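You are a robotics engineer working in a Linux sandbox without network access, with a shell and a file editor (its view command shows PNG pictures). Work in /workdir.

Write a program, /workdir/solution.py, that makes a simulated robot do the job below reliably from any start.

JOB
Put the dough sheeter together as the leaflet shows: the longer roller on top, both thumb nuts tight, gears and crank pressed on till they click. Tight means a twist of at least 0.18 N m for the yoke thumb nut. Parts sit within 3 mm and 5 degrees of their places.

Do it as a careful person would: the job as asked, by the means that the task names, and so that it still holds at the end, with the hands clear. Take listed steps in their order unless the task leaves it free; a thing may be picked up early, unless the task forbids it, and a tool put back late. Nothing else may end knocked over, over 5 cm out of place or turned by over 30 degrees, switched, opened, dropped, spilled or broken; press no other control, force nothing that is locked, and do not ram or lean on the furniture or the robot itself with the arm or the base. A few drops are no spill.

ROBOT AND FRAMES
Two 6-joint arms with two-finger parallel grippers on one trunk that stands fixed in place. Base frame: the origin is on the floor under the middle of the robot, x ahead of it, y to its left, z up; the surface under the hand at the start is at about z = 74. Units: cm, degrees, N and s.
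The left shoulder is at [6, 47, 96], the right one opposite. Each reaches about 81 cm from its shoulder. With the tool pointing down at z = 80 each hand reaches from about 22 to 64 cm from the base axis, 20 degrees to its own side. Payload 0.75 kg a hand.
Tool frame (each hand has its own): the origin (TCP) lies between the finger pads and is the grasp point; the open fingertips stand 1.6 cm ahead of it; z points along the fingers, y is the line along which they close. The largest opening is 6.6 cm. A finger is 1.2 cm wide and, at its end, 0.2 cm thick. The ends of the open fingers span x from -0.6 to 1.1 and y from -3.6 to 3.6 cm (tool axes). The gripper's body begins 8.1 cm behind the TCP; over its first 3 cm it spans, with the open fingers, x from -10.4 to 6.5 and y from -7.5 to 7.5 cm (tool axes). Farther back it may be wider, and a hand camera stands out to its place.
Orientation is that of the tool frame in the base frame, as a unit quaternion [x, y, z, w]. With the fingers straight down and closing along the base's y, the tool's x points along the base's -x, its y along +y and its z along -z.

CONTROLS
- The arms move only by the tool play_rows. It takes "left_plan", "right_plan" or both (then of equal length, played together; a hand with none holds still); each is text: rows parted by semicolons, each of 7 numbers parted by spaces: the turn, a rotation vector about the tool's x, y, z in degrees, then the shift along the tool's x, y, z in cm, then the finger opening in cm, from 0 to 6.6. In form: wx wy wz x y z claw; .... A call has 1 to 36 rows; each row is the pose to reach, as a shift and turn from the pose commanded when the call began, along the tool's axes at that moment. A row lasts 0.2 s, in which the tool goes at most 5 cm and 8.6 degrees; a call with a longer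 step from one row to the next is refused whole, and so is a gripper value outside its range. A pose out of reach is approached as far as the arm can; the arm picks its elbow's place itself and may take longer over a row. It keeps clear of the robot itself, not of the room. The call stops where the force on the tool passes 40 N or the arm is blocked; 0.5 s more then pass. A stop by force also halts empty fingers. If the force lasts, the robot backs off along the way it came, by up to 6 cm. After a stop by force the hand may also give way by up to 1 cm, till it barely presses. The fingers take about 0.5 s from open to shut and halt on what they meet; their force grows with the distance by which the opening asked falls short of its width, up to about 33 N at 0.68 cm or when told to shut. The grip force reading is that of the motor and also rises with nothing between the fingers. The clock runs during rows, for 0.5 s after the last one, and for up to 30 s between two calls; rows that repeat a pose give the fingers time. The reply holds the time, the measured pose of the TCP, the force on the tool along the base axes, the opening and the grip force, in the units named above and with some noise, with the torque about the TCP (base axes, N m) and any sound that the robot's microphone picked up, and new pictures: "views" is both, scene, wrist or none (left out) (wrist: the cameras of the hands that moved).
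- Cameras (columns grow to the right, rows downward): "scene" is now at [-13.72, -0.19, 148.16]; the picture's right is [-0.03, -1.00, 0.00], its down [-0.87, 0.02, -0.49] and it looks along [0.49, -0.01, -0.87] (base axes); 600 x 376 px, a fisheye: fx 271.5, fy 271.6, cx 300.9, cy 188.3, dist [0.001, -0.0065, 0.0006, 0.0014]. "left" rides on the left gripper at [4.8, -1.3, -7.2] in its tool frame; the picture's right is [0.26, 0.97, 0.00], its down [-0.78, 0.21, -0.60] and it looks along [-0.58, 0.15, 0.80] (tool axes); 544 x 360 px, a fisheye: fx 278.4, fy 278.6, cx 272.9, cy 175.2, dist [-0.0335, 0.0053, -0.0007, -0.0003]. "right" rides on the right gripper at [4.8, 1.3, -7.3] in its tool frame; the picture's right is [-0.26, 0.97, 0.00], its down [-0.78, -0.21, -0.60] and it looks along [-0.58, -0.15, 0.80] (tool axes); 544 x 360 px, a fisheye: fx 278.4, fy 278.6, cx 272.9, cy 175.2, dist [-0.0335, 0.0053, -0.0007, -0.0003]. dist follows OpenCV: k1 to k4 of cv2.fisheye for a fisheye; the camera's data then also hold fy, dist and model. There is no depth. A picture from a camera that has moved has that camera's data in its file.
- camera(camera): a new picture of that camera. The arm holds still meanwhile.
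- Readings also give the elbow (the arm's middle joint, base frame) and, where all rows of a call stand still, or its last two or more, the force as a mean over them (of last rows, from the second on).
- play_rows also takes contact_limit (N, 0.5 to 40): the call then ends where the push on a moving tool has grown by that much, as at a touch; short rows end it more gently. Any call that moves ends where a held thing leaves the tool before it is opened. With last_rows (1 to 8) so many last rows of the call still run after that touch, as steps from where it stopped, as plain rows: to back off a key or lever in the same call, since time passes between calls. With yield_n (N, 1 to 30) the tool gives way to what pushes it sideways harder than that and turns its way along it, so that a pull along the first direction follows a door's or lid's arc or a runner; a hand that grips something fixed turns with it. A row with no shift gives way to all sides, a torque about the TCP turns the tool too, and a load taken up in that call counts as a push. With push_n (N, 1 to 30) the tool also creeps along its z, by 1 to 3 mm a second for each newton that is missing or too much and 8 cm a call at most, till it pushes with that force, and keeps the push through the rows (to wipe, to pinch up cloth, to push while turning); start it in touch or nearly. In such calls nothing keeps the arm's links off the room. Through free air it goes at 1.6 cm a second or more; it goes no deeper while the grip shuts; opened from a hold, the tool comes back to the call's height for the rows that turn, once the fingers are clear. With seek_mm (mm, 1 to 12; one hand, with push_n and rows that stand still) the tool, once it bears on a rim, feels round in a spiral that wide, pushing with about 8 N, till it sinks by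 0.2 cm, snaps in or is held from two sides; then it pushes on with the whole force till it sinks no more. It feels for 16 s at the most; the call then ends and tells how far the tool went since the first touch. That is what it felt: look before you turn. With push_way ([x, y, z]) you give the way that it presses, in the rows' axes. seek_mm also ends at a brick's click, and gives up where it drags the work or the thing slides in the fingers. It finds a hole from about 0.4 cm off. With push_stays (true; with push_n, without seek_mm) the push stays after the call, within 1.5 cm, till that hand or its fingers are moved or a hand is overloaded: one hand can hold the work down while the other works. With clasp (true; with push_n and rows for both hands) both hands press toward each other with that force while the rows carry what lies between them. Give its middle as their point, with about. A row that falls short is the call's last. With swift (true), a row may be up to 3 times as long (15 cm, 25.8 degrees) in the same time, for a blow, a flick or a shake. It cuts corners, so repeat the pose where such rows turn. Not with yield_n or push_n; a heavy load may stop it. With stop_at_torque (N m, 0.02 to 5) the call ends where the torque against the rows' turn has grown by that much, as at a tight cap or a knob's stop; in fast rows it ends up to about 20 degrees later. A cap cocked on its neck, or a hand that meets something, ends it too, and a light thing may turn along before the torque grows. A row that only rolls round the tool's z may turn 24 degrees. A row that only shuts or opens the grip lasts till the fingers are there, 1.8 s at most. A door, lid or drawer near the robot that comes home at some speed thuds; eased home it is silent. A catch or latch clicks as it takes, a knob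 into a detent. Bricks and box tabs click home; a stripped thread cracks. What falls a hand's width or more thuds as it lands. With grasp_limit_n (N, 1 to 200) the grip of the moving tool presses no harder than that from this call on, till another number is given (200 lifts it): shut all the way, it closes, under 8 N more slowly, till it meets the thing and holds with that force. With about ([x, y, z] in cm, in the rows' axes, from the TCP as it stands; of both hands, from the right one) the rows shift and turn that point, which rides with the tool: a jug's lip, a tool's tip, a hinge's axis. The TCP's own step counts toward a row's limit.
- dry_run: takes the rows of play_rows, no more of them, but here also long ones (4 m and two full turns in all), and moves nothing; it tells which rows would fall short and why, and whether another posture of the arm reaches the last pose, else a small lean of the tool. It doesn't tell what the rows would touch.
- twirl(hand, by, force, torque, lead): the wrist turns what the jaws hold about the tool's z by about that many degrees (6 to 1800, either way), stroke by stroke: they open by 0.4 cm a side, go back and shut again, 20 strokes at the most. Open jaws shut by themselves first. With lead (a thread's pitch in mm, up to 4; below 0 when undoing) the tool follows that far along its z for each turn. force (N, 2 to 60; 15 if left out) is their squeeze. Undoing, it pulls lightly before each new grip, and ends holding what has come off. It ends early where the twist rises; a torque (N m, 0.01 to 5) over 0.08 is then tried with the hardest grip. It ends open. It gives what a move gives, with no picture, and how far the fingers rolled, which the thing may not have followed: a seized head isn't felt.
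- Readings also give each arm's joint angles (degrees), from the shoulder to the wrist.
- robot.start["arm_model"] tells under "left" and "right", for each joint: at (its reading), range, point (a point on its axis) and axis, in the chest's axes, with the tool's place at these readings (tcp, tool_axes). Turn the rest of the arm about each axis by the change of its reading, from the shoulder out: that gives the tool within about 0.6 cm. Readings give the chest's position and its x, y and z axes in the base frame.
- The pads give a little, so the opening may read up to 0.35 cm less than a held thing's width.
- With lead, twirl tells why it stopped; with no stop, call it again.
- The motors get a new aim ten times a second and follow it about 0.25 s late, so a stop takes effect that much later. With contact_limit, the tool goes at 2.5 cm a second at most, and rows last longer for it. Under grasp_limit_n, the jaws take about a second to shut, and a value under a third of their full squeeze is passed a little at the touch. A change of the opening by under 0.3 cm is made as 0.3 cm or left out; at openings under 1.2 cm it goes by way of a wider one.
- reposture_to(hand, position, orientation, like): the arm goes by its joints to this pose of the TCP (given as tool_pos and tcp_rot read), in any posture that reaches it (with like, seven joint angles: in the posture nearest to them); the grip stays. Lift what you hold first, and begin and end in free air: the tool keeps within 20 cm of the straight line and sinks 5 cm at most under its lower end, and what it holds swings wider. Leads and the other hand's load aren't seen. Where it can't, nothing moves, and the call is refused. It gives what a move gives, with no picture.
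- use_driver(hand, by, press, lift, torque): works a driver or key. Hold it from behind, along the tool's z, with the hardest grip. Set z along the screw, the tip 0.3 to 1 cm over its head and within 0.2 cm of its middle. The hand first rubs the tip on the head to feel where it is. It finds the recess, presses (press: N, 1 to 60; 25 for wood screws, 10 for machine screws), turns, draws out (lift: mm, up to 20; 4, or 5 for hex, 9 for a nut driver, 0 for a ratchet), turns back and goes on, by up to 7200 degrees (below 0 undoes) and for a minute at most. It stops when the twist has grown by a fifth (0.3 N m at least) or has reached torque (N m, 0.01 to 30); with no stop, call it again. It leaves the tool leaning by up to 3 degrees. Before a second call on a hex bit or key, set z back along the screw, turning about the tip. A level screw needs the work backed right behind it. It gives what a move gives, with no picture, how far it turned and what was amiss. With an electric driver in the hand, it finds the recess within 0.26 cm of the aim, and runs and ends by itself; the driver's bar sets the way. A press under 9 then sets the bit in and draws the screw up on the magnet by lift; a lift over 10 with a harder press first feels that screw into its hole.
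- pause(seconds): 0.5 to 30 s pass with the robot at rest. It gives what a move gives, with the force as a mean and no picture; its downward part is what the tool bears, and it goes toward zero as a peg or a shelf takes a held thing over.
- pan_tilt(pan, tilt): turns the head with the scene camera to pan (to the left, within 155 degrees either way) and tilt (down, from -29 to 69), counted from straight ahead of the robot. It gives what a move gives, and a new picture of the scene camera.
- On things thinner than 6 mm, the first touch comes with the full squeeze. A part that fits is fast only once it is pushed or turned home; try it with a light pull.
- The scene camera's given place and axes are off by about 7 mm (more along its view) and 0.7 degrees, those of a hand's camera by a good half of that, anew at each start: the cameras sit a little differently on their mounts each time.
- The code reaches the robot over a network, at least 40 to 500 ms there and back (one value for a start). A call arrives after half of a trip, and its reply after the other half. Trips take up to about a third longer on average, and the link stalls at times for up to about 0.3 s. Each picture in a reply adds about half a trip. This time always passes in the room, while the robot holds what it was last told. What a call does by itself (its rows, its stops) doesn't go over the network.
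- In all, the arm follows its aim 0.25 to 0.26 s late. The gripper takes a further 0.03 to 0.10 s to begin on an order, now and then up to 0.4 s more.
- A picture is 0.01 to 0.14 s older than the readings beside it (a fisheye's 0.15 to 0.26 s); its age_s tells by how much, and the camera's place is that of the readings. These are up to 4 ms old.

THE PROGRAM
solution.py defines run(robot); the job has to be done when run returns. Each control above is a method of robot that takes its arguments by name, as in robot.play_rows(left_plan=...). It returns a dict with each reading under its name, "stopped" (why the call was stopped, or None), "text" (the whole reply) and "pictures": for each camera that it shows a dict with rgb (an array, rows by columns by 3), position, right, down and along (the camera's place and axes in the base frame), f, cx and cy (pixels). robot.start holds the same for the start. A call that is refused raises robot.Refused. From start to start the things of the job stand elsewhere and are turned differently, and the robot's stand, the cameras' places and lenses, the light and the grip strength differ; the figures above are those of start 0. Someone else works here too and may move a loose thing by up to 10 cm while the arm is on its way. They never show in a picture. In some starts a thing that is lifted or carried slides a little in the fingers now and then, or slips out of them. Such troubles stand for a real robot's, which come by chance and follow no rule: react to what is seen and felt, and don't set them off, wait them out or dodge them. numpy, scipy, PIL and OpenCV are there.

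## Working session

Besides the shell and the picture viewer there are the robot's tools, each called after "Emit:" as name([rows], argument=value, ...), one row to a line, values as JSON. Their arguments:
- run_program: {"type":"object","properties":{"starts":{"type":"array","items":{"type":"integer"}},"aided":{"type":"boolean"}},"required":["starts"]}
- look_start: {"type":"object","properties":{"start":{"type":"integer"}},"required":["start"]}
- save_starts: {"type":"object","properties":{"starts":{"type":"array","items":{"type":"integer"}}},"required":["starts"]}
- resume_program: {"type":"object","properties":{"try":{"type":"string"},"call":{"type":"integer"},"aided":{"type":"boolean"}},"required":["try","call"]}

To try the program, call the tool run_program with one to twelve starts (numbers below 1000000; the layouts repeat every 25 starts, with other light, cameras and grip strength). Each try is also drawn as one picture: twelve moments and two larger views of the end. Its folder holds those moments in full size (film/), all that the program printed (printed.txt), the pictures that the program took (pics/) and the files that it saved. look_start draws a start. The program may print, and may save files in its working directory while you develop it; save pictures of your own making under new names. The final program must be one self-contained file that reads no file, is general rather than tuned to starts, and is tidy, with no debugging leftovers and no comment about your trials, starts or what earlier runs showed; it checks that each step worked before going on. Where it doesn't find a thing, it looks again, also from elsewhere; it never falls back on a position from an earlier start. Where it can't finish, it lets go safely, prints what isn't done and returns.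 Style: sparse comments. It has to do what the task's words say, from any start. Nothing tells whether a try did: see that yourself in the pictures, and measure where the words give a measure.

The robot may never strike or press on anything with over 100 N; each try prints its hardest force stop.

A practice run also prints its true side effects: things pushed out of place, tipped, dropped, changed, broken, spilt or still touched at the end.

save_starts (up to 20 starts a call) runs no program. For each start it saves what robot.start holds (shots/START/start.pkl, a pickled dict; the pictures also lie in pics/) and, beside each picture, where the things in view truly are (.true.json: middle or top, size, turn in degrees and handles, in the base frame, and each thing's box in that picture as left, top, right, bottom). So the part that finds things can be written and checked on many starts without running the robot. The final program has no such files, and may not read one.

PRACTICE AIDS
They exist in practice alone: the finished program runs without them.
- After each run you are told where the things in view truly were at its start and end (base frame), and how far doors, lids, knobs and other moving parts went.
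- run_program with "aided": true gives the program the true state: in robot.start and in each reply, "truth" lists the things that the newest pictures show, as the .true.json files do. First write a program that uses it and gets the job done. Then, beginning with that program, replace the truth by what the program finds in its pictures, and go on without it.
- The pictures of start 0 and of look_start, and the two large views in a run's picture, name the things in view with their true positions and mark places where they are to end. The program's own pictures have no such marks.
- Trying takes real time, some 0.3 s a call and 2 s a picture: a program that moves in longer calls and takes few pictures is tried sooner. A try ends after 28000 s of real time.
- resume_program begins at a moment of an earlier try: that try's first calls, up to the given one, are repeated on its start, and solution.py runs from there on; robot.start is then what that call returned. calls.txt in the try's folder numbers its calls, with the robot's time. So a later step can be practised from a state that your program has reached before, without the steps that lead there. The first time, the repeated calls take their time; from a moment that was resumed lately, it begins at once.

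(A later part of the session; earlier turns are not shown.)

```bash
cd /workdir; head -70 runs/036_start4/log.txt | cut -c1-200
```

```text
== checkpoint s7 after call 241
  push top bearing [64.   -1.98 75.7 ] 2.05 True ('left', array([ 0.36, -4.85]), array([64.83, -5.57, 75.7 ])) call 241
  [view 1 table]
  hover [-0.06  0.09 -0.02 -0.11  0.03 -0.11] 14.17 16
  at part [-0.13  0.13 -0.13  0.24  0.18  0.1 ] open 4.2
  width 1.71 of 1.8 z [-0.  0. -1.] [-3.4 -0.4  0.6]
  [view 2 hold]
  hold  [-0.02  0.03  0.01 -0.   -0.07  0.12] q 0.67 | loose [-0.05 -0.02  0.13  1.8  -1.71 -0.16] 0.71
  laid [36.2  -4.87 74.  ] [ 0.02  0.1   0.17  0.07 -0.12  0.42] [-3.7 -3.9  4.6]
  [view 3 table]
  [view 4 table]
  hover [-0.17  0.03 -0.08  0.03  0.01 -0.08] 11.26 16
  [view 5 table]
  hover [ 0.09 -0.   -0.05  0.02 -0.04 -0.02] 12.55 16
  [view 6 table]
  hover [ 0.05  0.09 -0.01 -0.03  0.09 -0.06] 14.22 16
  at part [-0.04 -0.12  0.    0.13 -0.14 -0.01] open 4.2
  width 1.71 of 1.8 z [ 0.  0. -1.] [0.4 0.  5.5]
  [view 7 hold]
  hold  [-0.05  0.03  0.02  0.    0.11  0.14] q 0.67 | loose [-0.07 -0.02  0.14  1.82 -1.11 -0.12] 0.71
  laid [ 35.32 -13.02  74.  ] [ 0.11  0.16 -0.01  0.08 -0.18  0.18] [-1.1 -0.9  3.2]
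  [view 8 table]
SETBACK right top bearing no yoke could be taken for a rake call 278
  push top bearing [64.   -1.98 75.7 ] 1.95 True ('left', array([ 3.09, -4.07]), array([66.73, -2.51, 75.7 ])) call 278
  [view 9 table]
  hover [-0.24  0.06 -0.11  0.09  0.1   0.26] 12.23 16
  at part [ 0.06  0.01 -0.1  -0.12  0.32  0.23] open 4.2
  width 1.71 of 1.8 z [ 0.71 -0.19 -0.68] [-1.   6.4  1.9]
SETBACK right top bearing rm stopped: stopped in row 8 (left hand): the held thing left the tool call 285
  push top bearing [64.   -1.98 75.7 ] 2.18 True ('left', array([ 1.51, -3.73]), array([64.81, -5.37, 75.7 ])) call 291
  [view 11 table]
  hover [-0.04 -0.01 -0.05 -0.06  0.07 -0.23] 13.3 16
  at part [-0.02  0.12 -0.06  0.19  0.19  0.14] open 4.2
  width 1.71 of 1.8 z [ 0.26  0.01 -0.97] [-1.4 -1.7  2.5]
  [view 12 hold]
  hold  [-0.08  0.03 -0.    0.01 -0.23 -0.09] q 0.6 | loose [-0.1   0.02  0.04  0.25 -0.82 -0.24] 0.61
  laid [36.85  3.3  74.  ] [-0.01 -0.   -0.1   0.11  0.05 -0.31] [0.1 1.1 6.4]
  [view 13 table]
  [view 14 table]
  hover [-0.07 -0.02 -0.06  0.05 -0.    0.19] 11.16 16
  at part [ 0.09  0.01  0.06 -0.38 -0.27  0.35] open 4.2
  width 1.71 of 1.8 z [ 0.68  0.3  -0.67] [-1.9  2.5  3.1]
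  [view 15 hold]
  hold  [-0.01 -0.01  0.   -0.01 -0.06 -0.03] q 0.59 | loose [-0.22  0.02  0.35 -0.19 -0.46 -0.07] 0.65
  push top bearing [64.   -1.98 75.7 ] 2.12 False ('left', array([ 4.8 , -0.29]), array([66.91, -3.4 , 75.7 ])) call 312
  [view 16 hold]
  hold  [-0.   -0.01  0.    0.06  0.08 -0.06] q 0.62 | loose [-0.07 -0.    0.12  0.26 -0.03 -0.35] 0.64
  behind [ 0.17  0.11  0.03 -0.56  0.11  0.31] [-1.3  1.3  0.1]
  pushed [-0.16  0.14 -0.17  0.05  0.08 -0.04] [-4.7  1.8  1.7]
  [view 18 hold]
  hold  [-0.03 -0.01  0.   -0.    0.13 -0.01] q 0.63 | loose [-0.1   0.    0.13 -0.2   0.   -0.06] 0.64
  push top bearing [67.98 -2.85 75.68] 0 True None call 321
  laid [33.12  6.23 74.  ] [-0.1   0.09 -0.02  0.04  0.21 -0.03] [-1.4  2.5  7.2]
  [view 20 table]
  push top bearing [67.98 -2.85 75.68] 1.13 True ('left', array([-0.01, -3.81]), array([68.24, -5.  , 75.68])) call 328
  [view 21 table]
  hover [ 0.03 -0.07 -0.03 -0.   -0.04 -0.03] 11.36 16
  at part [-0.1  -0.07 -0.03  0.33 -0.08 -0.28] open 4.2
  width 1.71 of 1.8 z [ 0.11 -0.73 -0.67] [0.1 1.  1.3]
  [view 22 hold]
  hold  [-0.06 -0.01 -0.   -0.06  0.1  -0.13] q 0.66 | loose [-0.14  0.01  0.15 -0.42 -0.03 -0.18] 0.67
  push top bearing [67.98 -2.85 75.68] 1.34 False ('left', array([ 0.33, -3.26]), array([68.36, -5.18, 75.68])) call 336
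  [view 23 hold]
  hold  [-0.01  0.01  0.    0.05  0.13  0.07] q 0.66 | loose [-0.02  0.02  0.04  0.18  0.17  0.03] 0.66
  behind [ 0.13  0.06  0.09  0.04 -0.71  0.3 ] [-3.7  2.6  0.6]
  pushed [-0.06  0.16 -0.17  0.16  0.1  -0.16] [-5.6  4.9  0.6]
  [view 25 hold]
  hold  [-0.   -0.01  0.    0.02  0.07 -0.01] q 0.66 | loose [-0.06  0.01  0.11 -0.05 -0.06  0.04] 0.66
  push top bearing [68.38 -4.98 75.7 ] 0 True None call 347
  laid [54.05 15.55 74.  ] [ 0.05  0.13  0.05 -0.14 -0.05  0.32] [-2.3  3.5  2.3]
```

View /workdir/runs/036_start4/film.png

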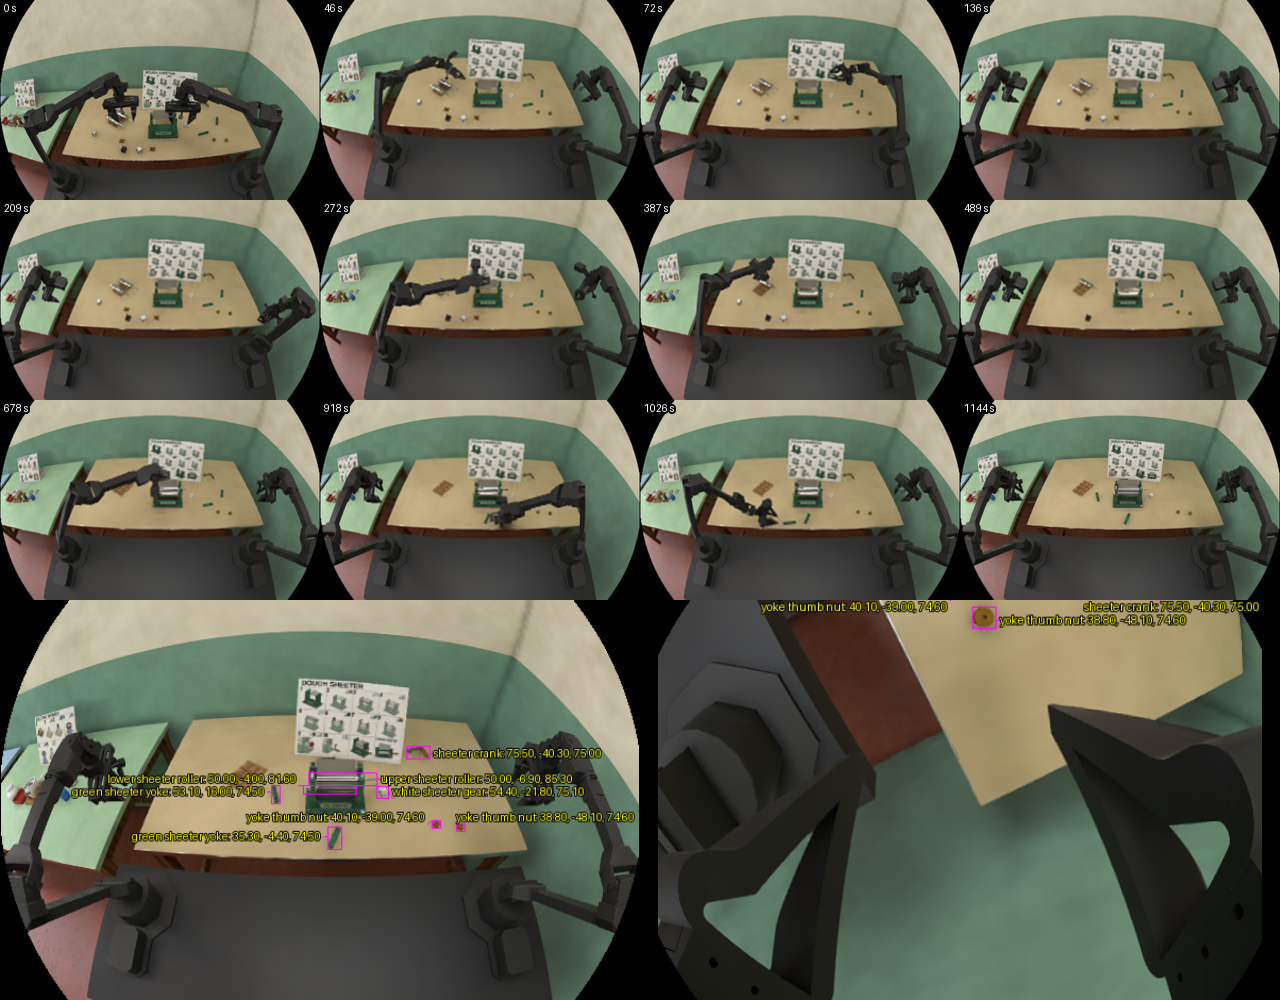

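```bash
cd /workdir; ls; wc -l src/*.py; cat solution.py; cat dev/full.py; cat dev/build.py
```

```text
dev
pics
runs
shots
solution.py
src
start0
tmp
   177 src/10_space.py
   185 src/20_shapes.py
   178 src/30_sight.py
   209 src/40_arm.py
   204 src/50_room.py
    98 src/55_calib.py
   266 src/60_kinds.py
   200 src/65_spot.py
   106 src/70_cell.py
   226 src/71_survey.py
   205 src/72_plan.py
   109 src/73_push.py
   236 src/80_handle.py
   113 src/81_rake.py
    93 src/82_nuts.py
    90 src/83_check.py
   151 src/85_job.py
  2846 total
import sys; sys.path.insert(0,'/workdir/dev')
from exp import *
def run(robot):
    w=resume('032_start4/ck_s7.pkl',robot);w.done+=w.seats[8:];w.mishaps=[]
    job(w)
import sys; sys.path.insert(0,'/workdir/dev')
from exp import *
def run(robot):
    job(start(robot))
import glob,sys
src=''.join(open(f).read() for f in sorted(glob.glob('/workdir/src/*.py')))
open('/workdir/dev/lib.py','w').write(src+'''
def say(*a): print(*[np.round(x,2) if isinstance(x,(float,np.floating)) else x for x in a],flush=True)
def dbg(*a,**k): pass
def spy(*a,**k): pass
log_view=keep=spy
note=say
''')
if 'final' in sys.argv:
    src=''.join(l for l in src.splitlines(True) if not l.rstrip().endswith('# dbg'))
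    open('/workdir/solution.py','w').write(src)
print(len(src.splitlines()),'lines')
```

```bash
cd /workdir; cat src/73_push.py src/81_rake.py
```

```text
# ---------------------------------------------------------------- pushing a part to where it can be gripped

@dataclass
class Push:
    """Tool poses above and behind a part, at the end of the push and off it; and where the part should come to lie."""
    gain: float = 0
    arm: Arm = None
    opening: float = 0
    stops: list = None
    pose: np.ndarray = None


class Pusher(Planner):
    """Chooses a push that takes a part out of the frame's shadow and nearer to an arm."""

    def __init__(self, place, part):
        super().__init__(place, part)
        self.itself = Obstacles([b.at(part.pose) for b in self.kind.bulk])
        self.outline = carry(part.pose, self.kind.outline)
        self.gyration = norm((self.outline - part.centre)[:, :2], axis=1).mean()

    def remoteness(self, poses):
        """How far the part would lie from the better arm, and more for what stands in that hand's way."""
        spots, choices = carry(poses, self.kind.shape.centre) * (X + Y) + TABLE * Z, []
        for arm in self.place.arms:
            back = (arm.chain.base[:3, 3] - spots) * (X + Y)
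            room = [self.standing.nearest(spots + 9 * Z + far * unit(back)) for far in (0, 9)]
            choices.append(np.maximum(norm(back, axis=-1), 55) + np.maximum(0, 8 - np.array(room)).sum(0))
        return np.min(choices, 0)

    def outcomes(self, balls, radii, moves):
        """Where the part comes to lie when sets of balls move along the table, and what that gains."""
        poses, sound, solid = np.tile(self.part.pose, (len(moves), 1, 1)), np.ones(len(moves), bool), self.kind.solid
        for step, share in enumerate(np.linspace(0, 1, 81)):
            points = carry(inverse(poses), balls + share * moves[:, None])
            depths = radii - solid.nearest(points)
            point, depth = points[np.arange(len(moves)), depths.argmax(1)][:, None], np.maximum(depths.max(1), 0)
            ways = np.einsum('nij,nj->ni', poses[:, :3, :3], solid.nearest(point - 0.05 * np.eye(3)) - solid.nearest(point + 0.05 * np.eye(3)))
            sound &= (depth == 0) | (np.abs(ways[:, 2]) < 0.07)
            ways, centres = unit(ways * (X + Y) + 1e-9), carry(poses, self.kind.shape.centre)
            levers = np.cross(carry(poses, point)[:, 0] - centres, ways)[:, 2] / self.gyration
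            steps = depth / (1 + levers ** 2)
            poses = shift(centres + steps[:, None] * ways) @ spin(Z, np.degrees(steps * levers / self.gyration)) @ shift(-centres) @ poses
            if step % 20 == 19:
                sound &= self.standing.nearest(carry(poses, self.kind.outline[::20])).min(1) > 0.2
        sound &= self.place.cell_values(~fatten(~self.place.top, 3), carry(poses, self.kind.shape.centre))
        return poses, np.where(sound, self.remoteness(self.part.pose) - self.remoteness(poses), -1)

    def room(self, arm, body, tools, moves, least):
        """How freely the arm stands at both ends of pushes; only where that may pass least is it worked out fully."""
        q = arm.chain.joints(np.array([tools, shift(moves) @ tools]))
        room = np.minimum(0.5, (slack(q - arm.offsets).min(0) - 1) / 4)
        for end in (0, 1, None):
            i = room > least
            if i.any():
                gaps = self.itself.hand_gap(body, tools[i], 0.6) - 0.1 if end is None else self.obstacles.gap(arm.chain, body, q[end, i], 0.5)
                room[i] = np.minimum(room[i], gaps)
        return room

    def candidates(self, arm, body, tip):
        """Free ways for a point of the tool to come down beside the part and push it. The hand's lean is bred to fit."""
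        rng, n = self.place.rng, 3000
        ways = carry(spin(Z, rng.uniform(0, 360, n)), X)
        spots = self.outline[rng.integers(len(self.outline), size=n)] - rng.uniform(0.5, 2.5, (n, 1)) * ways
        spots[:, 2] = TABLE + rng.uniform(0.4, max(0.6 * np.ptp(self.outline[:, 2]), 0.7), n)
        moves = rng.uniform(2.5, 12, (n, 1)) * ways
        useful = (self.itself.nearest(spots) > 0.5) & (self.outcomes(spots[:, None], 0.5, moves)[1] > 0.5)
        spots, moves = spots[useful][:400], moves[useful][:400]
        n = len(spots)
        turns = spin(Z, rng.uniform(0, 360, n)) @ spin(Y, rng.uniform(95, 170, n)) @ spin(Z, rng.uniform(0, 360, n))
        room = np.full(n, -3.0)
        for spread in np.geomspace(35, 4, 20 * (n > 8)):
            parents = np.where(rng.random(n) < 0.5, np.arange(n), np.argsort(-room)[rng.integers(n // 8, size=n)])
            tried = twist(np.c_[np.zeros((n, 3)), rng.normal(0, spread, (n, 3))]) @ turns[parents]
            found = self.room(arm, body, shift(spots) @ tried @ shift(-tip), moves, room)
            turns[found > room], room = tried[found > room], np.maximum(room, found)
        for T, move in zip((shift(spots) @ turns @ shift(-tip))[room > 0.15], moves[room > 0.15]):
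            for up in (1, 4, 0):
                out = shift(3 * unit(up * Z - T[:3, 2]))
                stops = [out @ T, T, shift(move) @ T, out @ shift(move - 0.5 * unit(move)) @ T]
                legs = [glide(a, b, 0.8) for a, b in zip(stops, stops[1:])]
                q = arm.chain.joints(np.concatenate(legs))
                if (slack(q - arm.offsets).min() > 1 and self.itself.hand_gap(body, legs[0], 0.3).min() > 0.2
                        and self.obstacles.gap(arm.chain, body, q, 0.2).min() > 0.1):
                    yield stops
                    break

    def best(self, arm, body, tip, opening):
        """The push that gains most, also when it runs a little to either side."""
        best = Push()
        for stops in itertools.islice(self.candidates(arm, body, tip), 100):
            move, balls = (stops[2] - stops[1])[:3, 3], body.balls.reshape(-1, 4)
            balls = balls[carry(stops[1], balls[:, :3])[:, 2] < self.outline[:, 2].max() + 0.5]
            asides = np.outer([0, -0.35, 0.35], np.cross(Z, unit(move)))
            poses, gains = self.outcomes(carry(stops[1], balls[:, :3]) + asides[:, None], balls[:, 3], np.tile(move, (3, 1)))
            if gains.mean() > best.gain:
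                best = Push(gains.mean(), arm, opening, stops, poses[0])
        return best

    def by_finger(self):
        fingers = [(0.0, TIP)] + [(OPEN, TIP + side * OPEN / 2 * Y) for side in SIDES]
        return max((self.best(arm, hand_body(opening), tip, opening) for arm in self.place.arms for opening, tip in fingers),
                   key=lambda push: push.gain)

    def by_rake(self, arm, kind, grasp, width):
        outline = carry(grasp, kind.outline)
        return self.best(arm, Body(width, outline), outline[norm(outline - TIP, axis=1).argsort()[-20:]].mean(0), 0.0)


# ---------------------------------------------------------------- raking out a part

AWKWARD = 42
RAKE = Grips(grip_poses([0, -3, 0.3], -X, -Z, np.array([-48])), 1.8, 0)[0]


class Raking(Handling):
    def occupant(self, seat):
        return next((part for part in self.standing() if part.seat is seat), None)

    def effort(self, part):
        seat = next(seat for seat in self.seats if seat.kind is part.kind and not self.occupant(seat))
        return Planner(self, part).fetch(seat)[0]

    def latest(self, part, within):
        """What is now known of a loose part."""
        near = [other for other in self.loose(part.kind) if norm(other.centre - part.centre) < within]
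        return min(near, key=lambda other: norm(other.centre - part.centre), default=None)

    def yokes_besides(self, part):
        return [yoke for yoke in self.loose(self.kinds['yoke']) if norm(yoke.centre - part.centre) > 1]

    def pass_over(self, yoke, arm):
        """Lays a yoke where an arm can take it by one end."""
        planner, start = Planner(self, yoke), table_site(yoke.kind, yoke.pose)
        sites = (site for site in planner.relay_sites(60) if planner.stance(arm, site, RAKE).cost < 6)
        plans = [planner.search([start, site], yoke.kind.grips) for site in itertools.islice(sites, 12)]
        _, first, second = min(plans, key=lambda plan: plan[0], default=(0, None, None))
        ready = first and self.hover(yoke, first)
        if ready:
            self.take(*ready)
            stance = Planner(self, ready[0]).stance(first.arm, second.site, ready[0].grip(first.arm.width))
            self.lay_aside() if stance.pose is None else self.lay(stance)

    def take_rake(self, arm, part):
        """Ends with a yoke other than the part in that hand, held by one end."""
        self.lay_aside()
        for attempt in range(5):
            self.look_for([self.kinds['yoke']], 6)
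            choices = sorted(((Planner(self, yoke).stance(arm, table_site(yoke.kind, yoke.pose), RAKE), yoke)
                              for yoke in self.yokes_besides(part)), key=lambda choice: choice[0].cost)
            if choices and choices[0][0].cost > 15:
                self.pass_over(choices[attempt % len(choices)][1], arm)
            elif choices:
                ready = self.hover(*choices[0][::-1])
                if ready:
                    return self.take(*ready)
        raise Setback('no yoke could be taken for a rake')

    def next_push(self, part):
        """With the rake in hand if that still helps, else with a yoke in the better hand, else with a finger."""
        pusher, yoke = Pusher(self, part), self.kinds['yoke']
        for arm, rake in self.held.items():
            push = pusher.by_rake(arm, yoke, rake.grasp, arm.width)
            if push.gain > 1:
                return push, False
        if self.held or self.yokes_besides(part):
            pushes = [pusher.by_rake(arm, yoke, inverse(RAKE.tools), 1.8) for arm in self.arms if arm not in self.held]
            return max(pushes, key=lambda push: push.gain), True
        return pusher.by_finger(), False

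    def sweep(self, part, push):
        """Makes the push. Returns the part as it is found afterwards."""
        arm, (above, behind, end, off) = push.arm, push.stops
        self.go(arm, arm.chain.joints(above), push.opening)
        view = arm.look()
        ready = arm not in self.held or self.check_hold(arm, view)
        self.observe(view, arm)
        if not (ready and self.latest(part, 0.5)):
            return self.latest(part, 11)
        part, arm.way_out = self.latest(part, 0.5), above
        arm.slide(behind, pace=0.8, contact_limit=20)
        arm.settle(behind, [0.2, 0.2, 0.12, 1, 1, 1], tries=2)
        say('  behind', err(arm, behind), arm.reading('wrist_force'))  # dbg
        part.pose = push.pose
        self.forget(part)
        arm.slide(end, pace=0.5, contact_limit=20)
        say('  pushed', err(arm, end), arm.reading('wrist_force'))  # dbg
        arm.way_out = off
        arm.back_out()
        view = arm.look()
        if arm in self.held:
            self.check_hold(arm, view)
        self.observe(view, arm)
        if not self.look_for([part.kind], 3):
            self.lay_aside()
            self.look_for([part.kind], 10)
        return self.latest(part, 12)

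    def rake_out(self, part):
        """Pushes a part out of a spot where it is hard to grip."""
        for _ in range(10):
            push, needs_rake = self.next_push(part)
            note('  push', part.kind.name, part.centre, push.gain, needs_rake, push.arm and (push.arm.hand, (push.stops[2] - push.stops[1])[:2, 3], carry(push.pose, part.kind.shape.centre)), 'call', self.robot.n)  # dbg
            if push.gain < 0.3:
                break
            if needs_rake:
                self.take_rake(push.arm, part)
            part = self.latest(part, 3) if needs_rake else self.sweep(part, push)
            if part is None or self.effort(part) < AWKWARD - 6:
                break
        self.lay_aside()

    def gather(self):
        """Rakes out the parts that are hard to grip, while there still is a yoke to do it with."""
        self.lay_aside()
        self.look_for(self.kinds.values(), 6)
        for part in self.loose():
            part = self.latest(part, 3)
            if part and part.kind.name != 'roller rest' and self.effort(part) > AWKWARD:
                self.rake_out(part)
```

```bash
cd /workdir; cat src/70_cell.py src/71_survey.py
```

```text
# ---------------------------------------------------------------- the workplace

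class Workplace:
    """The two arms, and what is known of the table they work at."""

    def __init__(self, robot):
        self.robot = robot
        self.arms = [Arm(robot, 'left', -1), Arm(robot, 'right', 1)]
        self.rng = np.random.default_rng(0)
        self.frame_shape = frame_shape()
        self.kinds = make_kinds()
        self.seats = make_seats(self.kinds)
        self.calibration = None
        self.leaflet = None
        self.flanks = np.array([-61.0, 61.0])
        self.parts = []
        self.held = {}
        self.mishaps = []

    @property
    def frame(self):
        return self.calibration.frame

    def other(self, arm):
        return self.arms[1 - self.arms.index(arm)]

    def furniture(self):
        """What never moves: the table, walls that may stand beside it, the robot's own stand, the frame and the leaflet."""
        bulk = [crate((-50, 150), (-150, 150), (0, TABLE)), crate((-30, 17.5), (-65, 65), (77, 83.4))]
        bulk += [crate((-50, 150), (y, 3 * y), (0, 200)) for y in self.flanks]
        bulk += [rod(9, carry(a.nominal.base, -13 * Z), carry(a.nominal.base, 4 * Z)) for a in self.arms]
        if self.calibration is None:
            return bulk + [crate((20, 150), (-150, 150), (0, TABLE + 18))]
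        return bulk + [b.at(self.frame) for b in frame_bulk()] + [b.at(self.leaflet) for b in leaflet_bulk()]

    def standing(self, but=()):
        return [part for part in self.parts if part not in but and part not in self.held.values()]

    def bulk(self, but=(), table=True):
        return self.furniture()[not table:] + [b.at(part.pose) for part in self.standing(but) for b in part.kind.bulk]

    def obstacles(self, but=(), table=True):
        return Obstacles(self.bulk(but, table))

    def traffic(self, arm, floor=TABLE + CLUTTER):
        """What a travelling arm keeps away from: also the other arm, and whatever may lie on the table."""
        return Obstacles(self.bulk() + [crate((18, 150), (-150, 150), (0, floor))] + arm_bulk(self.other(arm)))

    def scenery(self, but=()):
        return [(self.frame_shape, self.frame)] + [(part.kind.shape, part.pose) for part in self.standing(but)]

    def body(self, arm):
        part = self.held.get(arm)
        return Body(arm.width, carry(part.grasp, part.kind.outline)) if part else hand_body(round(arm.opening, 1))

    def move(self, arm, goal, margin=2.0, rest=0):
        """Takes the arm through free air to a posture."""
        if arm.lost:
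            arm.resume()
        body = self.body(arm)
        lowest = carry(arm.chain.tool([arm.q, goal]), body.balls[..., :3].reshape(-1, 3))[..., 2].min()
        obstacles = self.traffic(arm, min(TABLE + CLUTTER, lowest - 1))
        path, gaps = find_route(arm.chain, body, arm.load, obstacles, arm.q, goal, margin, self.rng)
        way = arm.follow(path, np.clip(1.2 * gaps, 1.2, 4.2), rest)
        arm.learn(goal, way)

    def park(self, arm):
        if np.abs(arm.q - PARKED)[:5].max() > 8:
            self.move(arm, np.r_[PARKED[:5], np.clip(arm.q[5], -100, 100)])

    def go(self, arm, goal, opening, margin=2.0):
        """Brings an empty hand to rest at a posture, with the other arm out of the way."""
        self.park(self.other(arm))
        arm.opening = opening
        self.move(arm, goal, margin, rest=2)

    def viewpoints(self, arm, targets, distances, lowest=40, margin=2.5):
        """Random free postures whose camera looks at the targets from at least that many degrees above."""
        n = len(targets)
        camera = (shift(targets) @ spin(Z, self.rng.uniform(0, 360, n)) @ spin(Y, 180 - self.rng.uniform(0, 90 - lowest, n))
                  @ spin(Z, self.rng.uniform(0, 360, n)) @ shift(-self.rng.uniform(*distances, (n, 1)) * Z))
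        q = arm.chain.joints(camera @ spin(X, -8) @ inverse(arm.mount))
        q = q[(slack(q) > 8) & (np.abs(q[:, 3]) < 100)][:300]
        return q[self.traffic(arm).gap(arm.chain, hand_body(OPEN), q, margin) >= margin] if len(q) else q

    def calibrate(self, arm):
        """Looks at the frame from many postures. Returns the pictures, with their readings."""
        taken = []
        for count in (7, 4, 4):
            targets = carry(self.frame, 8 * Z) + self.rng.normal(0, 1.5, (4000, 3))
            postures = self.viewpoints(arm, targets, (21, 30), lowest=25, margin=4.5)
            new = []
            for q in self.calibration.most_telling(arm, postures, count):
                self.move(arm, q, margin=4.5, rest=2)
                new.append((arm.read, arm.look()))
            taken += new
            self.calibration.see_fingers(arm, [view for _, view in taken])
            for read, view in new:
                self.calibration.see_frame(arm, read, arm.reposed(read, view), self.frame_shape, wide=True)
                view.cache.clear()
            self.calibration.solve()
            if arm in self.calibration.mounts and self.calibration.agreeing(arm) >= 6:
                return taken
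        raise Setback(f'the {arm.hand} arm could not be calibrated')


# ---------------------------------------------------------------- looking over the table

CELL = 1.5
CELLS = lattice(np.arange(19.5, 105, CELL), np.arange(-90, 90.1, CELL), [TABLE]).reshape(-1, 121, 3)


def best_place(view, image, places, on, off):
    """The one of many poses whose points on lie on high values of the image and whose points off on low ones."""
    scores = np.concatenate([view.lookup(image, view.pixels(carry(T, on))).mean(1)
                             - view.lookup(image, view.pixels(carry(T, off))).mean(1)
                             for T in np.array_split(places, len(places) // 2000 + 1)])
    return places[scores.argmax()] if scores.max() > 0.3 else None


def table_places(xs, ys):
    return products(shift(lattice(xs, ys, [TABLE])), spin(Z, np.arange(-30, 31, 4)))


def find_frame(view, shares, shape):
    on = np.vstack([lattice([-5.5, -4.7], np.linspace(-8, 8, 7), [1.2]), lattice([-5, -2, 1], [-9.3, 9.3], [1.2]),
                    lattice([-STUD, STUD], [-CHEEK, CHEEK], [3, 6, 9, 12, 14])])
    off = np.vstack([lattice([-7.5], np.linspace(-9, 9, 7), [0]), lattice([-5, -2, 1], [-11.5, 11.5], [0]),
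                     lattice([5, 8], [-4, 0, 4], [9.7])])
    T = best_place(view, shares['green'], table_places(np.arange(26, 70), np.arange(-30, 31)), on, off)
    return None if T is None else fit_edges([view], shape, T, [1, 1, 0, 0, 0, 5], reaches=(3, 2)).pose


def find_leaflet(view, shares):
    def border(grow):
        ys, zs = np.linspace(-21 - grow, 21 + grow, 12), np.linspace(-grow, 29.7 + grow, 9)
        return carry(BOARD, np.vstack([lattice([0], ys, zs[[0, -1]]), lattice([0], ys[[0, -1]], zs)]))

    T = best_place(view, cv2.GaussianBlur(shares['white'], (0, 0), 1.2), table_places(np.arange(45, 105), np.arange(-45, 46)),
                   np.vstack([border(-0.9), border(-3)]), border(1.8))
    return None if T is None else fit_edges([view], leaflet_shape(), T, [1, 1, 0, 0, 0, 5], T, reaches=(3, 2)).pose


class Survey(Workplace):
    """Keeps the list of parts true. For each cell of the table, doubt tells how much a look at it is worth."""

    def __init__(self, robot):
        super().__init__(robot)
        self.top = self.doubt = None
        self.patience, self.done, self.raked = 6, [], []

    def head_view(self, pan=0, tilt=50):
        return View(self.robot.pan_tilt(pan=pan, tilt=tilt)['pictures']['scene'])

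    def get_bearings(self, view):
        """Finds frame, leaflet and table top with the head's camera. Tells whether it has."""
        middle = (CELLS[..., 0] > 26) & (CELLS[..., 0] < 62) & (np.abs(CELLS[..., 1]) < 45)
        shares = colour_shares(view.rgb, paint(view.size, [view.pixels(CELLS[middle])]) > 0)
        frame, self.leaflet = find_frame(view, shares, self.frame_shape), find_leaflet(view, shares)
        if frame is None or self.leaflet is None:
            return False
        self.calibration = Calibration(self.arms, frame)
        plain = cv2.erode((view.lookup(shares['table'], view.pixels(CELLS)) > 0.5).astype(np.uint8), np.ones((3, 3)))
        labels = cv2.connectedComponents(plain)[1]
        cells = np.argwhere((np.bincount(labels[middle], minlength=labels.max() + 1) > 25)[labels] & (labels > 0))[:, ::-1]
        under_plate = cells[cells[:, 1] < 5] * [1, 0]
        self.top = fatten(paint(plain.shape[::-1], [np.vstack([cells, under_plate])]), 1)
        self.doubt = self.top.astype(float)
        ys = CELLS[0, self.top.sum(0) > 20, 1]
        self.flanks = np.array([ys.min(initial=-58) - 3, ys.max(initial=58) + 3])
        return True

    def set_up(self):
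        """Finds the frame, calibrates both arms on it, and finds the parts."""
        for arm in self.arms:
            self.park(arm)
        if not any(self.get_bearings(self.head_view(*way)) for way in ((0, 50), (20, 45), (-20, 45), (0, 60))):
            raise Setback('the frame and the leaflet were not found')
        taken = []
        for arm in self.arms:
            taken += [(arm, *shot) for shot in self.calibrate(arm)]
            self.park(arm)
        views = [arm.reposed(read, view) for arm, read, view in taken]
        self.leaflet = fit_edges(views, leaflet_shape(), self.leaflet, [1.5, 1.5, 0, 0, 0, 3], self.leaflet,
                                 self.scenery(), (12, 8, 5, 3)).pose
        keep(self, 'cal')  # dbg
        for (arm, *_), view in zip(taken, views):
            self.observe(view, arm)
        self.look_for(self.kinds.values(), 20)

    def cell_values(self, grid, points):
        i = np.round((points[:, :2] - CELLS[0, 0, :2]) / CELL).astype(int)
        within = np.clip(i, 0, np.array(grid.shape) - 1)
        return grid[tuple(within.T)] * (i == within).all(1)

    def loose(self, kind=None):
        return [part for part in self.standing() if not part.seat and kind in (None, part.kind)]

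    def missing(self, kind):
        return max(1, sum(seat.kind is kind for seat in self.seats)) - sum(part.kind is kind and part.certain for part in self.parts)

    def complete(self):
        return not any(self.missing(kind) > 0 for kind in self.kinds.values())

    def suspicion(self):
        """The doubt, but for the cells that known things stand on."""
        return self.doubt * (self.obstacles(table=False).nearest(CELLS + 0.3 * Z) > 0.6)

    def blinds(self, arm):
        """What hides the table from an arm's camera, or from the head's."""
        fixed = [b.at(part.pose) for part in self.parts if part.seat for b in part.kind.bulk]
        return Obstacles(self.furniture()[1:] + fixed + [b for other in self.arms if other is not arm for b in arm_bulk(other)])

    def glance(self, view, arm=None):
        """Reads a picture of the table, and clears the cells that it shows bare."""
        pixels = lattice(np.arange(1.5, view.size[0], 4), np.arange(1.5, view.size[1], 4))
        points = view.on_level(pixels, TABLE)
        free = view.inside(pixels) & self.cell_values(self.top, points)
        view.screens += [(part.kind.shape, holder.tool @ part.grasp) for holder, part in self.held.items()]
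        free[free] = ~self.blinds(arm).hides(view.eye, points[free], 0.2 if arm else 1.2) & ~view.hidden(points[free], grow=0.1)
        if free.sum() < 100:
            return None
        free = np.kron(free.reshape(-1, view.size[1] // 4).T, np.ones((4, 4), bool))
        glance = Glance(view, ~fatten(~free, 1), self.scenery(self.loose()))
        plain = cv2.blur(glance.shares['table'], (3, 3)) > 0.6
        shown = glance.shown(CELLS) & (norm(CELLS - view.eye, axis=2) < (60 if arm else 200))
        odd = shown & view.lookup(fatten(~plain & glance.top, 3), view.pixels(CELLS))
        self.doubt[shown & ~odd] = 0
        self.doubt[odd & (norm(CELLS - view.eye, axis=2) < 35)] *= 0.5
        return glance

    def forget(self, part):
        """Strikes a part that is not where it was, and casts doubt on the table round there."""
        self.parts.remove(part)
        self.doubt = np.maximum(self.doubt, self.top * (0.15 + np.exp(-norm((CELLS - part.centre)[..., :2], axis=2) ** 2 / 250)))

    def enter(self, found):
        """Adds a part, in the place of a less clearly seen one that was taken for it or is one too many."""
        rivals = [part for part in self.loose() if part.kind.colour == found.kind.colour and norm(part.centre - found.centre) < 2.5]
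        if not rivals and self.missing(found.kind) < 1:
            rivals = sorted(self.loose(found.kind), key=lambda part: part.clarity)[:1]
            if not rivals:
                return
        if all(rival.clarity < found.clarity for rival in rivals):
            self.parts = [part for part in self.parts if part not in rivals] + [found]

    def lookalikes(self, kind):
        return [other for other in self.kinds.values() if other is kind or other.colour == kind.colour != 'wood']

    def review(self, glance, part, decisive):
        """Finds a known part anew. A decisive picture overrules what was known. Returns the part as now known."""
        found = glance.find(glance.view.pixels(carry(part.pose, np.vstack(part.kind.painted).mean(0))), self.lookalikes(part.kind), part)
        spy(glance, part.kind.colour, glance.view.pixels(part.centre), found)  # dbg
        if found and (decisive or found.clarity > part.clarity or not part.certain):
            self.parts.remove(part)
            self.enter(found)
            return found
        if decisive:
            return self.forget(part)
        return part

    def observe(self, view, arm, target=None):
        """Checks the loose parts against a hand's picture, and looks for parts in what they leave unexplained.

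        Returns the target as the picture has it, if it is there.
        """
        log_view(self, view, arm, target, 'table')  # dbg
        glance = self.glance(view, arm)
        if glance is None:
            return None
        sure = []
        for part in sorted(self.loose(), key=lambda part: norm(part.centre - view.eye) + 9 * (part.kind.name == 'roller rest')):
            clarity, agreement = glance.clarity(part), glance.agreement(part)[0]
            decisive = part is target or (clarity > 9 and agreement < 0.1)
            if part not in self.parts:
                continue
            if clarity > 4 and agreement < -0.15:
                part = self.forget(part)
            elif decisive or 0.5 * clarity > part.clarity or (clarity > 4 and not part.certain):
                part = self.review(glance, part, decisive)
            if part:
                glance.account_for(part)
                sure += [part] * bool(clarity > 2)
        for name in ('lower roller', 'roller rest', 'crank', 'bottom bearing', 'middle bearing', 'top bearing', 'yoke', 'red gear'):
            kinds = self.lookalikes(self.kinds[name])
            for pixel in itertools.islice(glance.blobs(kinds[0].colour), 5):
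                if any(self.missing(kind) > 0 or set(self.loose(kind)) - set(sure) for kind in kinds):
                    found = glance.find(pixel, kinds)
                    spy(glance, kinds[0].colour, pixel, found)  # dbg
                    if found:
                        self.enter(found)
                        glance.account_for(found)
                        sure.append(found)
        for roller in glance.undecided + [part for part in self.loose() if part.kind.colour == 'steel']:
            line = Obstacles([rod(CELL, -13 * Z, 13 * Z).at(roller.pose)])
            self.doubt[line.nearest(CELLS + 2.5 * Z) < 0] = 0 if roller.certain and roller in self.parts else 3
        view.cache.clear()
        return next((part for part in sure if target and part in self.parts and target.matches(part)), None)

    def best_viewpoint(self):
        """The arm and posture whose camera would see most of the doubtful cells."""
        weights = self.suspicion().ravel() + 1e-4 * self.top.ravel()
        cells = CELLS.reshape(-1, 3)[self.rng.choice(len(weights), 3000, p=weights / weights.sum())] + Z
        targets = cells + self.rng.normal(0, 1, (3000, 3)) * np.linspace(0, 15, 3000)[:, None] * (X + Y)
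        blinds, fingers, choices = Obstacles(self.bulk(table=False)), fingers_shape(OPEN), []
        for arm in [arm for arm in self.arms if arm not in self.held]:
            for q in self.viewpoints(arm, targets, (17, 32), lowest=42)[:120]:
                tool = arm.chain.tool(q)
                view = arm.lens.copy(tool @ arm.mount, None)
                view.screens = [(fingers, tool)]
                away = norm(cells[:200] - view.eye, axis=1)
                near = view.inside(view.pixels(cells[:200]), 25) & (away < 42)
                seen = ~(blinds.hides(view.eye, cells[:200][near], 0.5) | view.hidden(cells[:200][near], grow=0.3))
                steep = (view.eye[2] - TABLE) / away[near]
                choices.append(((seen * steep * np.minimum(1, 26 / away[near])).sum() / (12 + travel(arm.q, q)), arm, q))
        return max(choices, key=lambda choice: choice[0], default=(0, None, None))[1:]

    def look_for(self, kinds, looks):
        """Looks round until all parts of these kinds are found. Tells whether they are."""
        for k in range(looks):
            if not any(self.missing(kind) > 0 for kind in kinds):
                return True
            if k % 5 == 0:
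                self.glance(self.head_view())
            arm, q = self.best_viewpoint()
            if arm:
                self.go(arm, q, OPEN, margin=2.5)
                self.observe(arm.look(), arm)
            self.doubt *= np.where(self.doubt > 0.5, 0.85 if arm else 0.1, 1)
        return not any(self.missing(kind) > 0 for kind in kinds)
```

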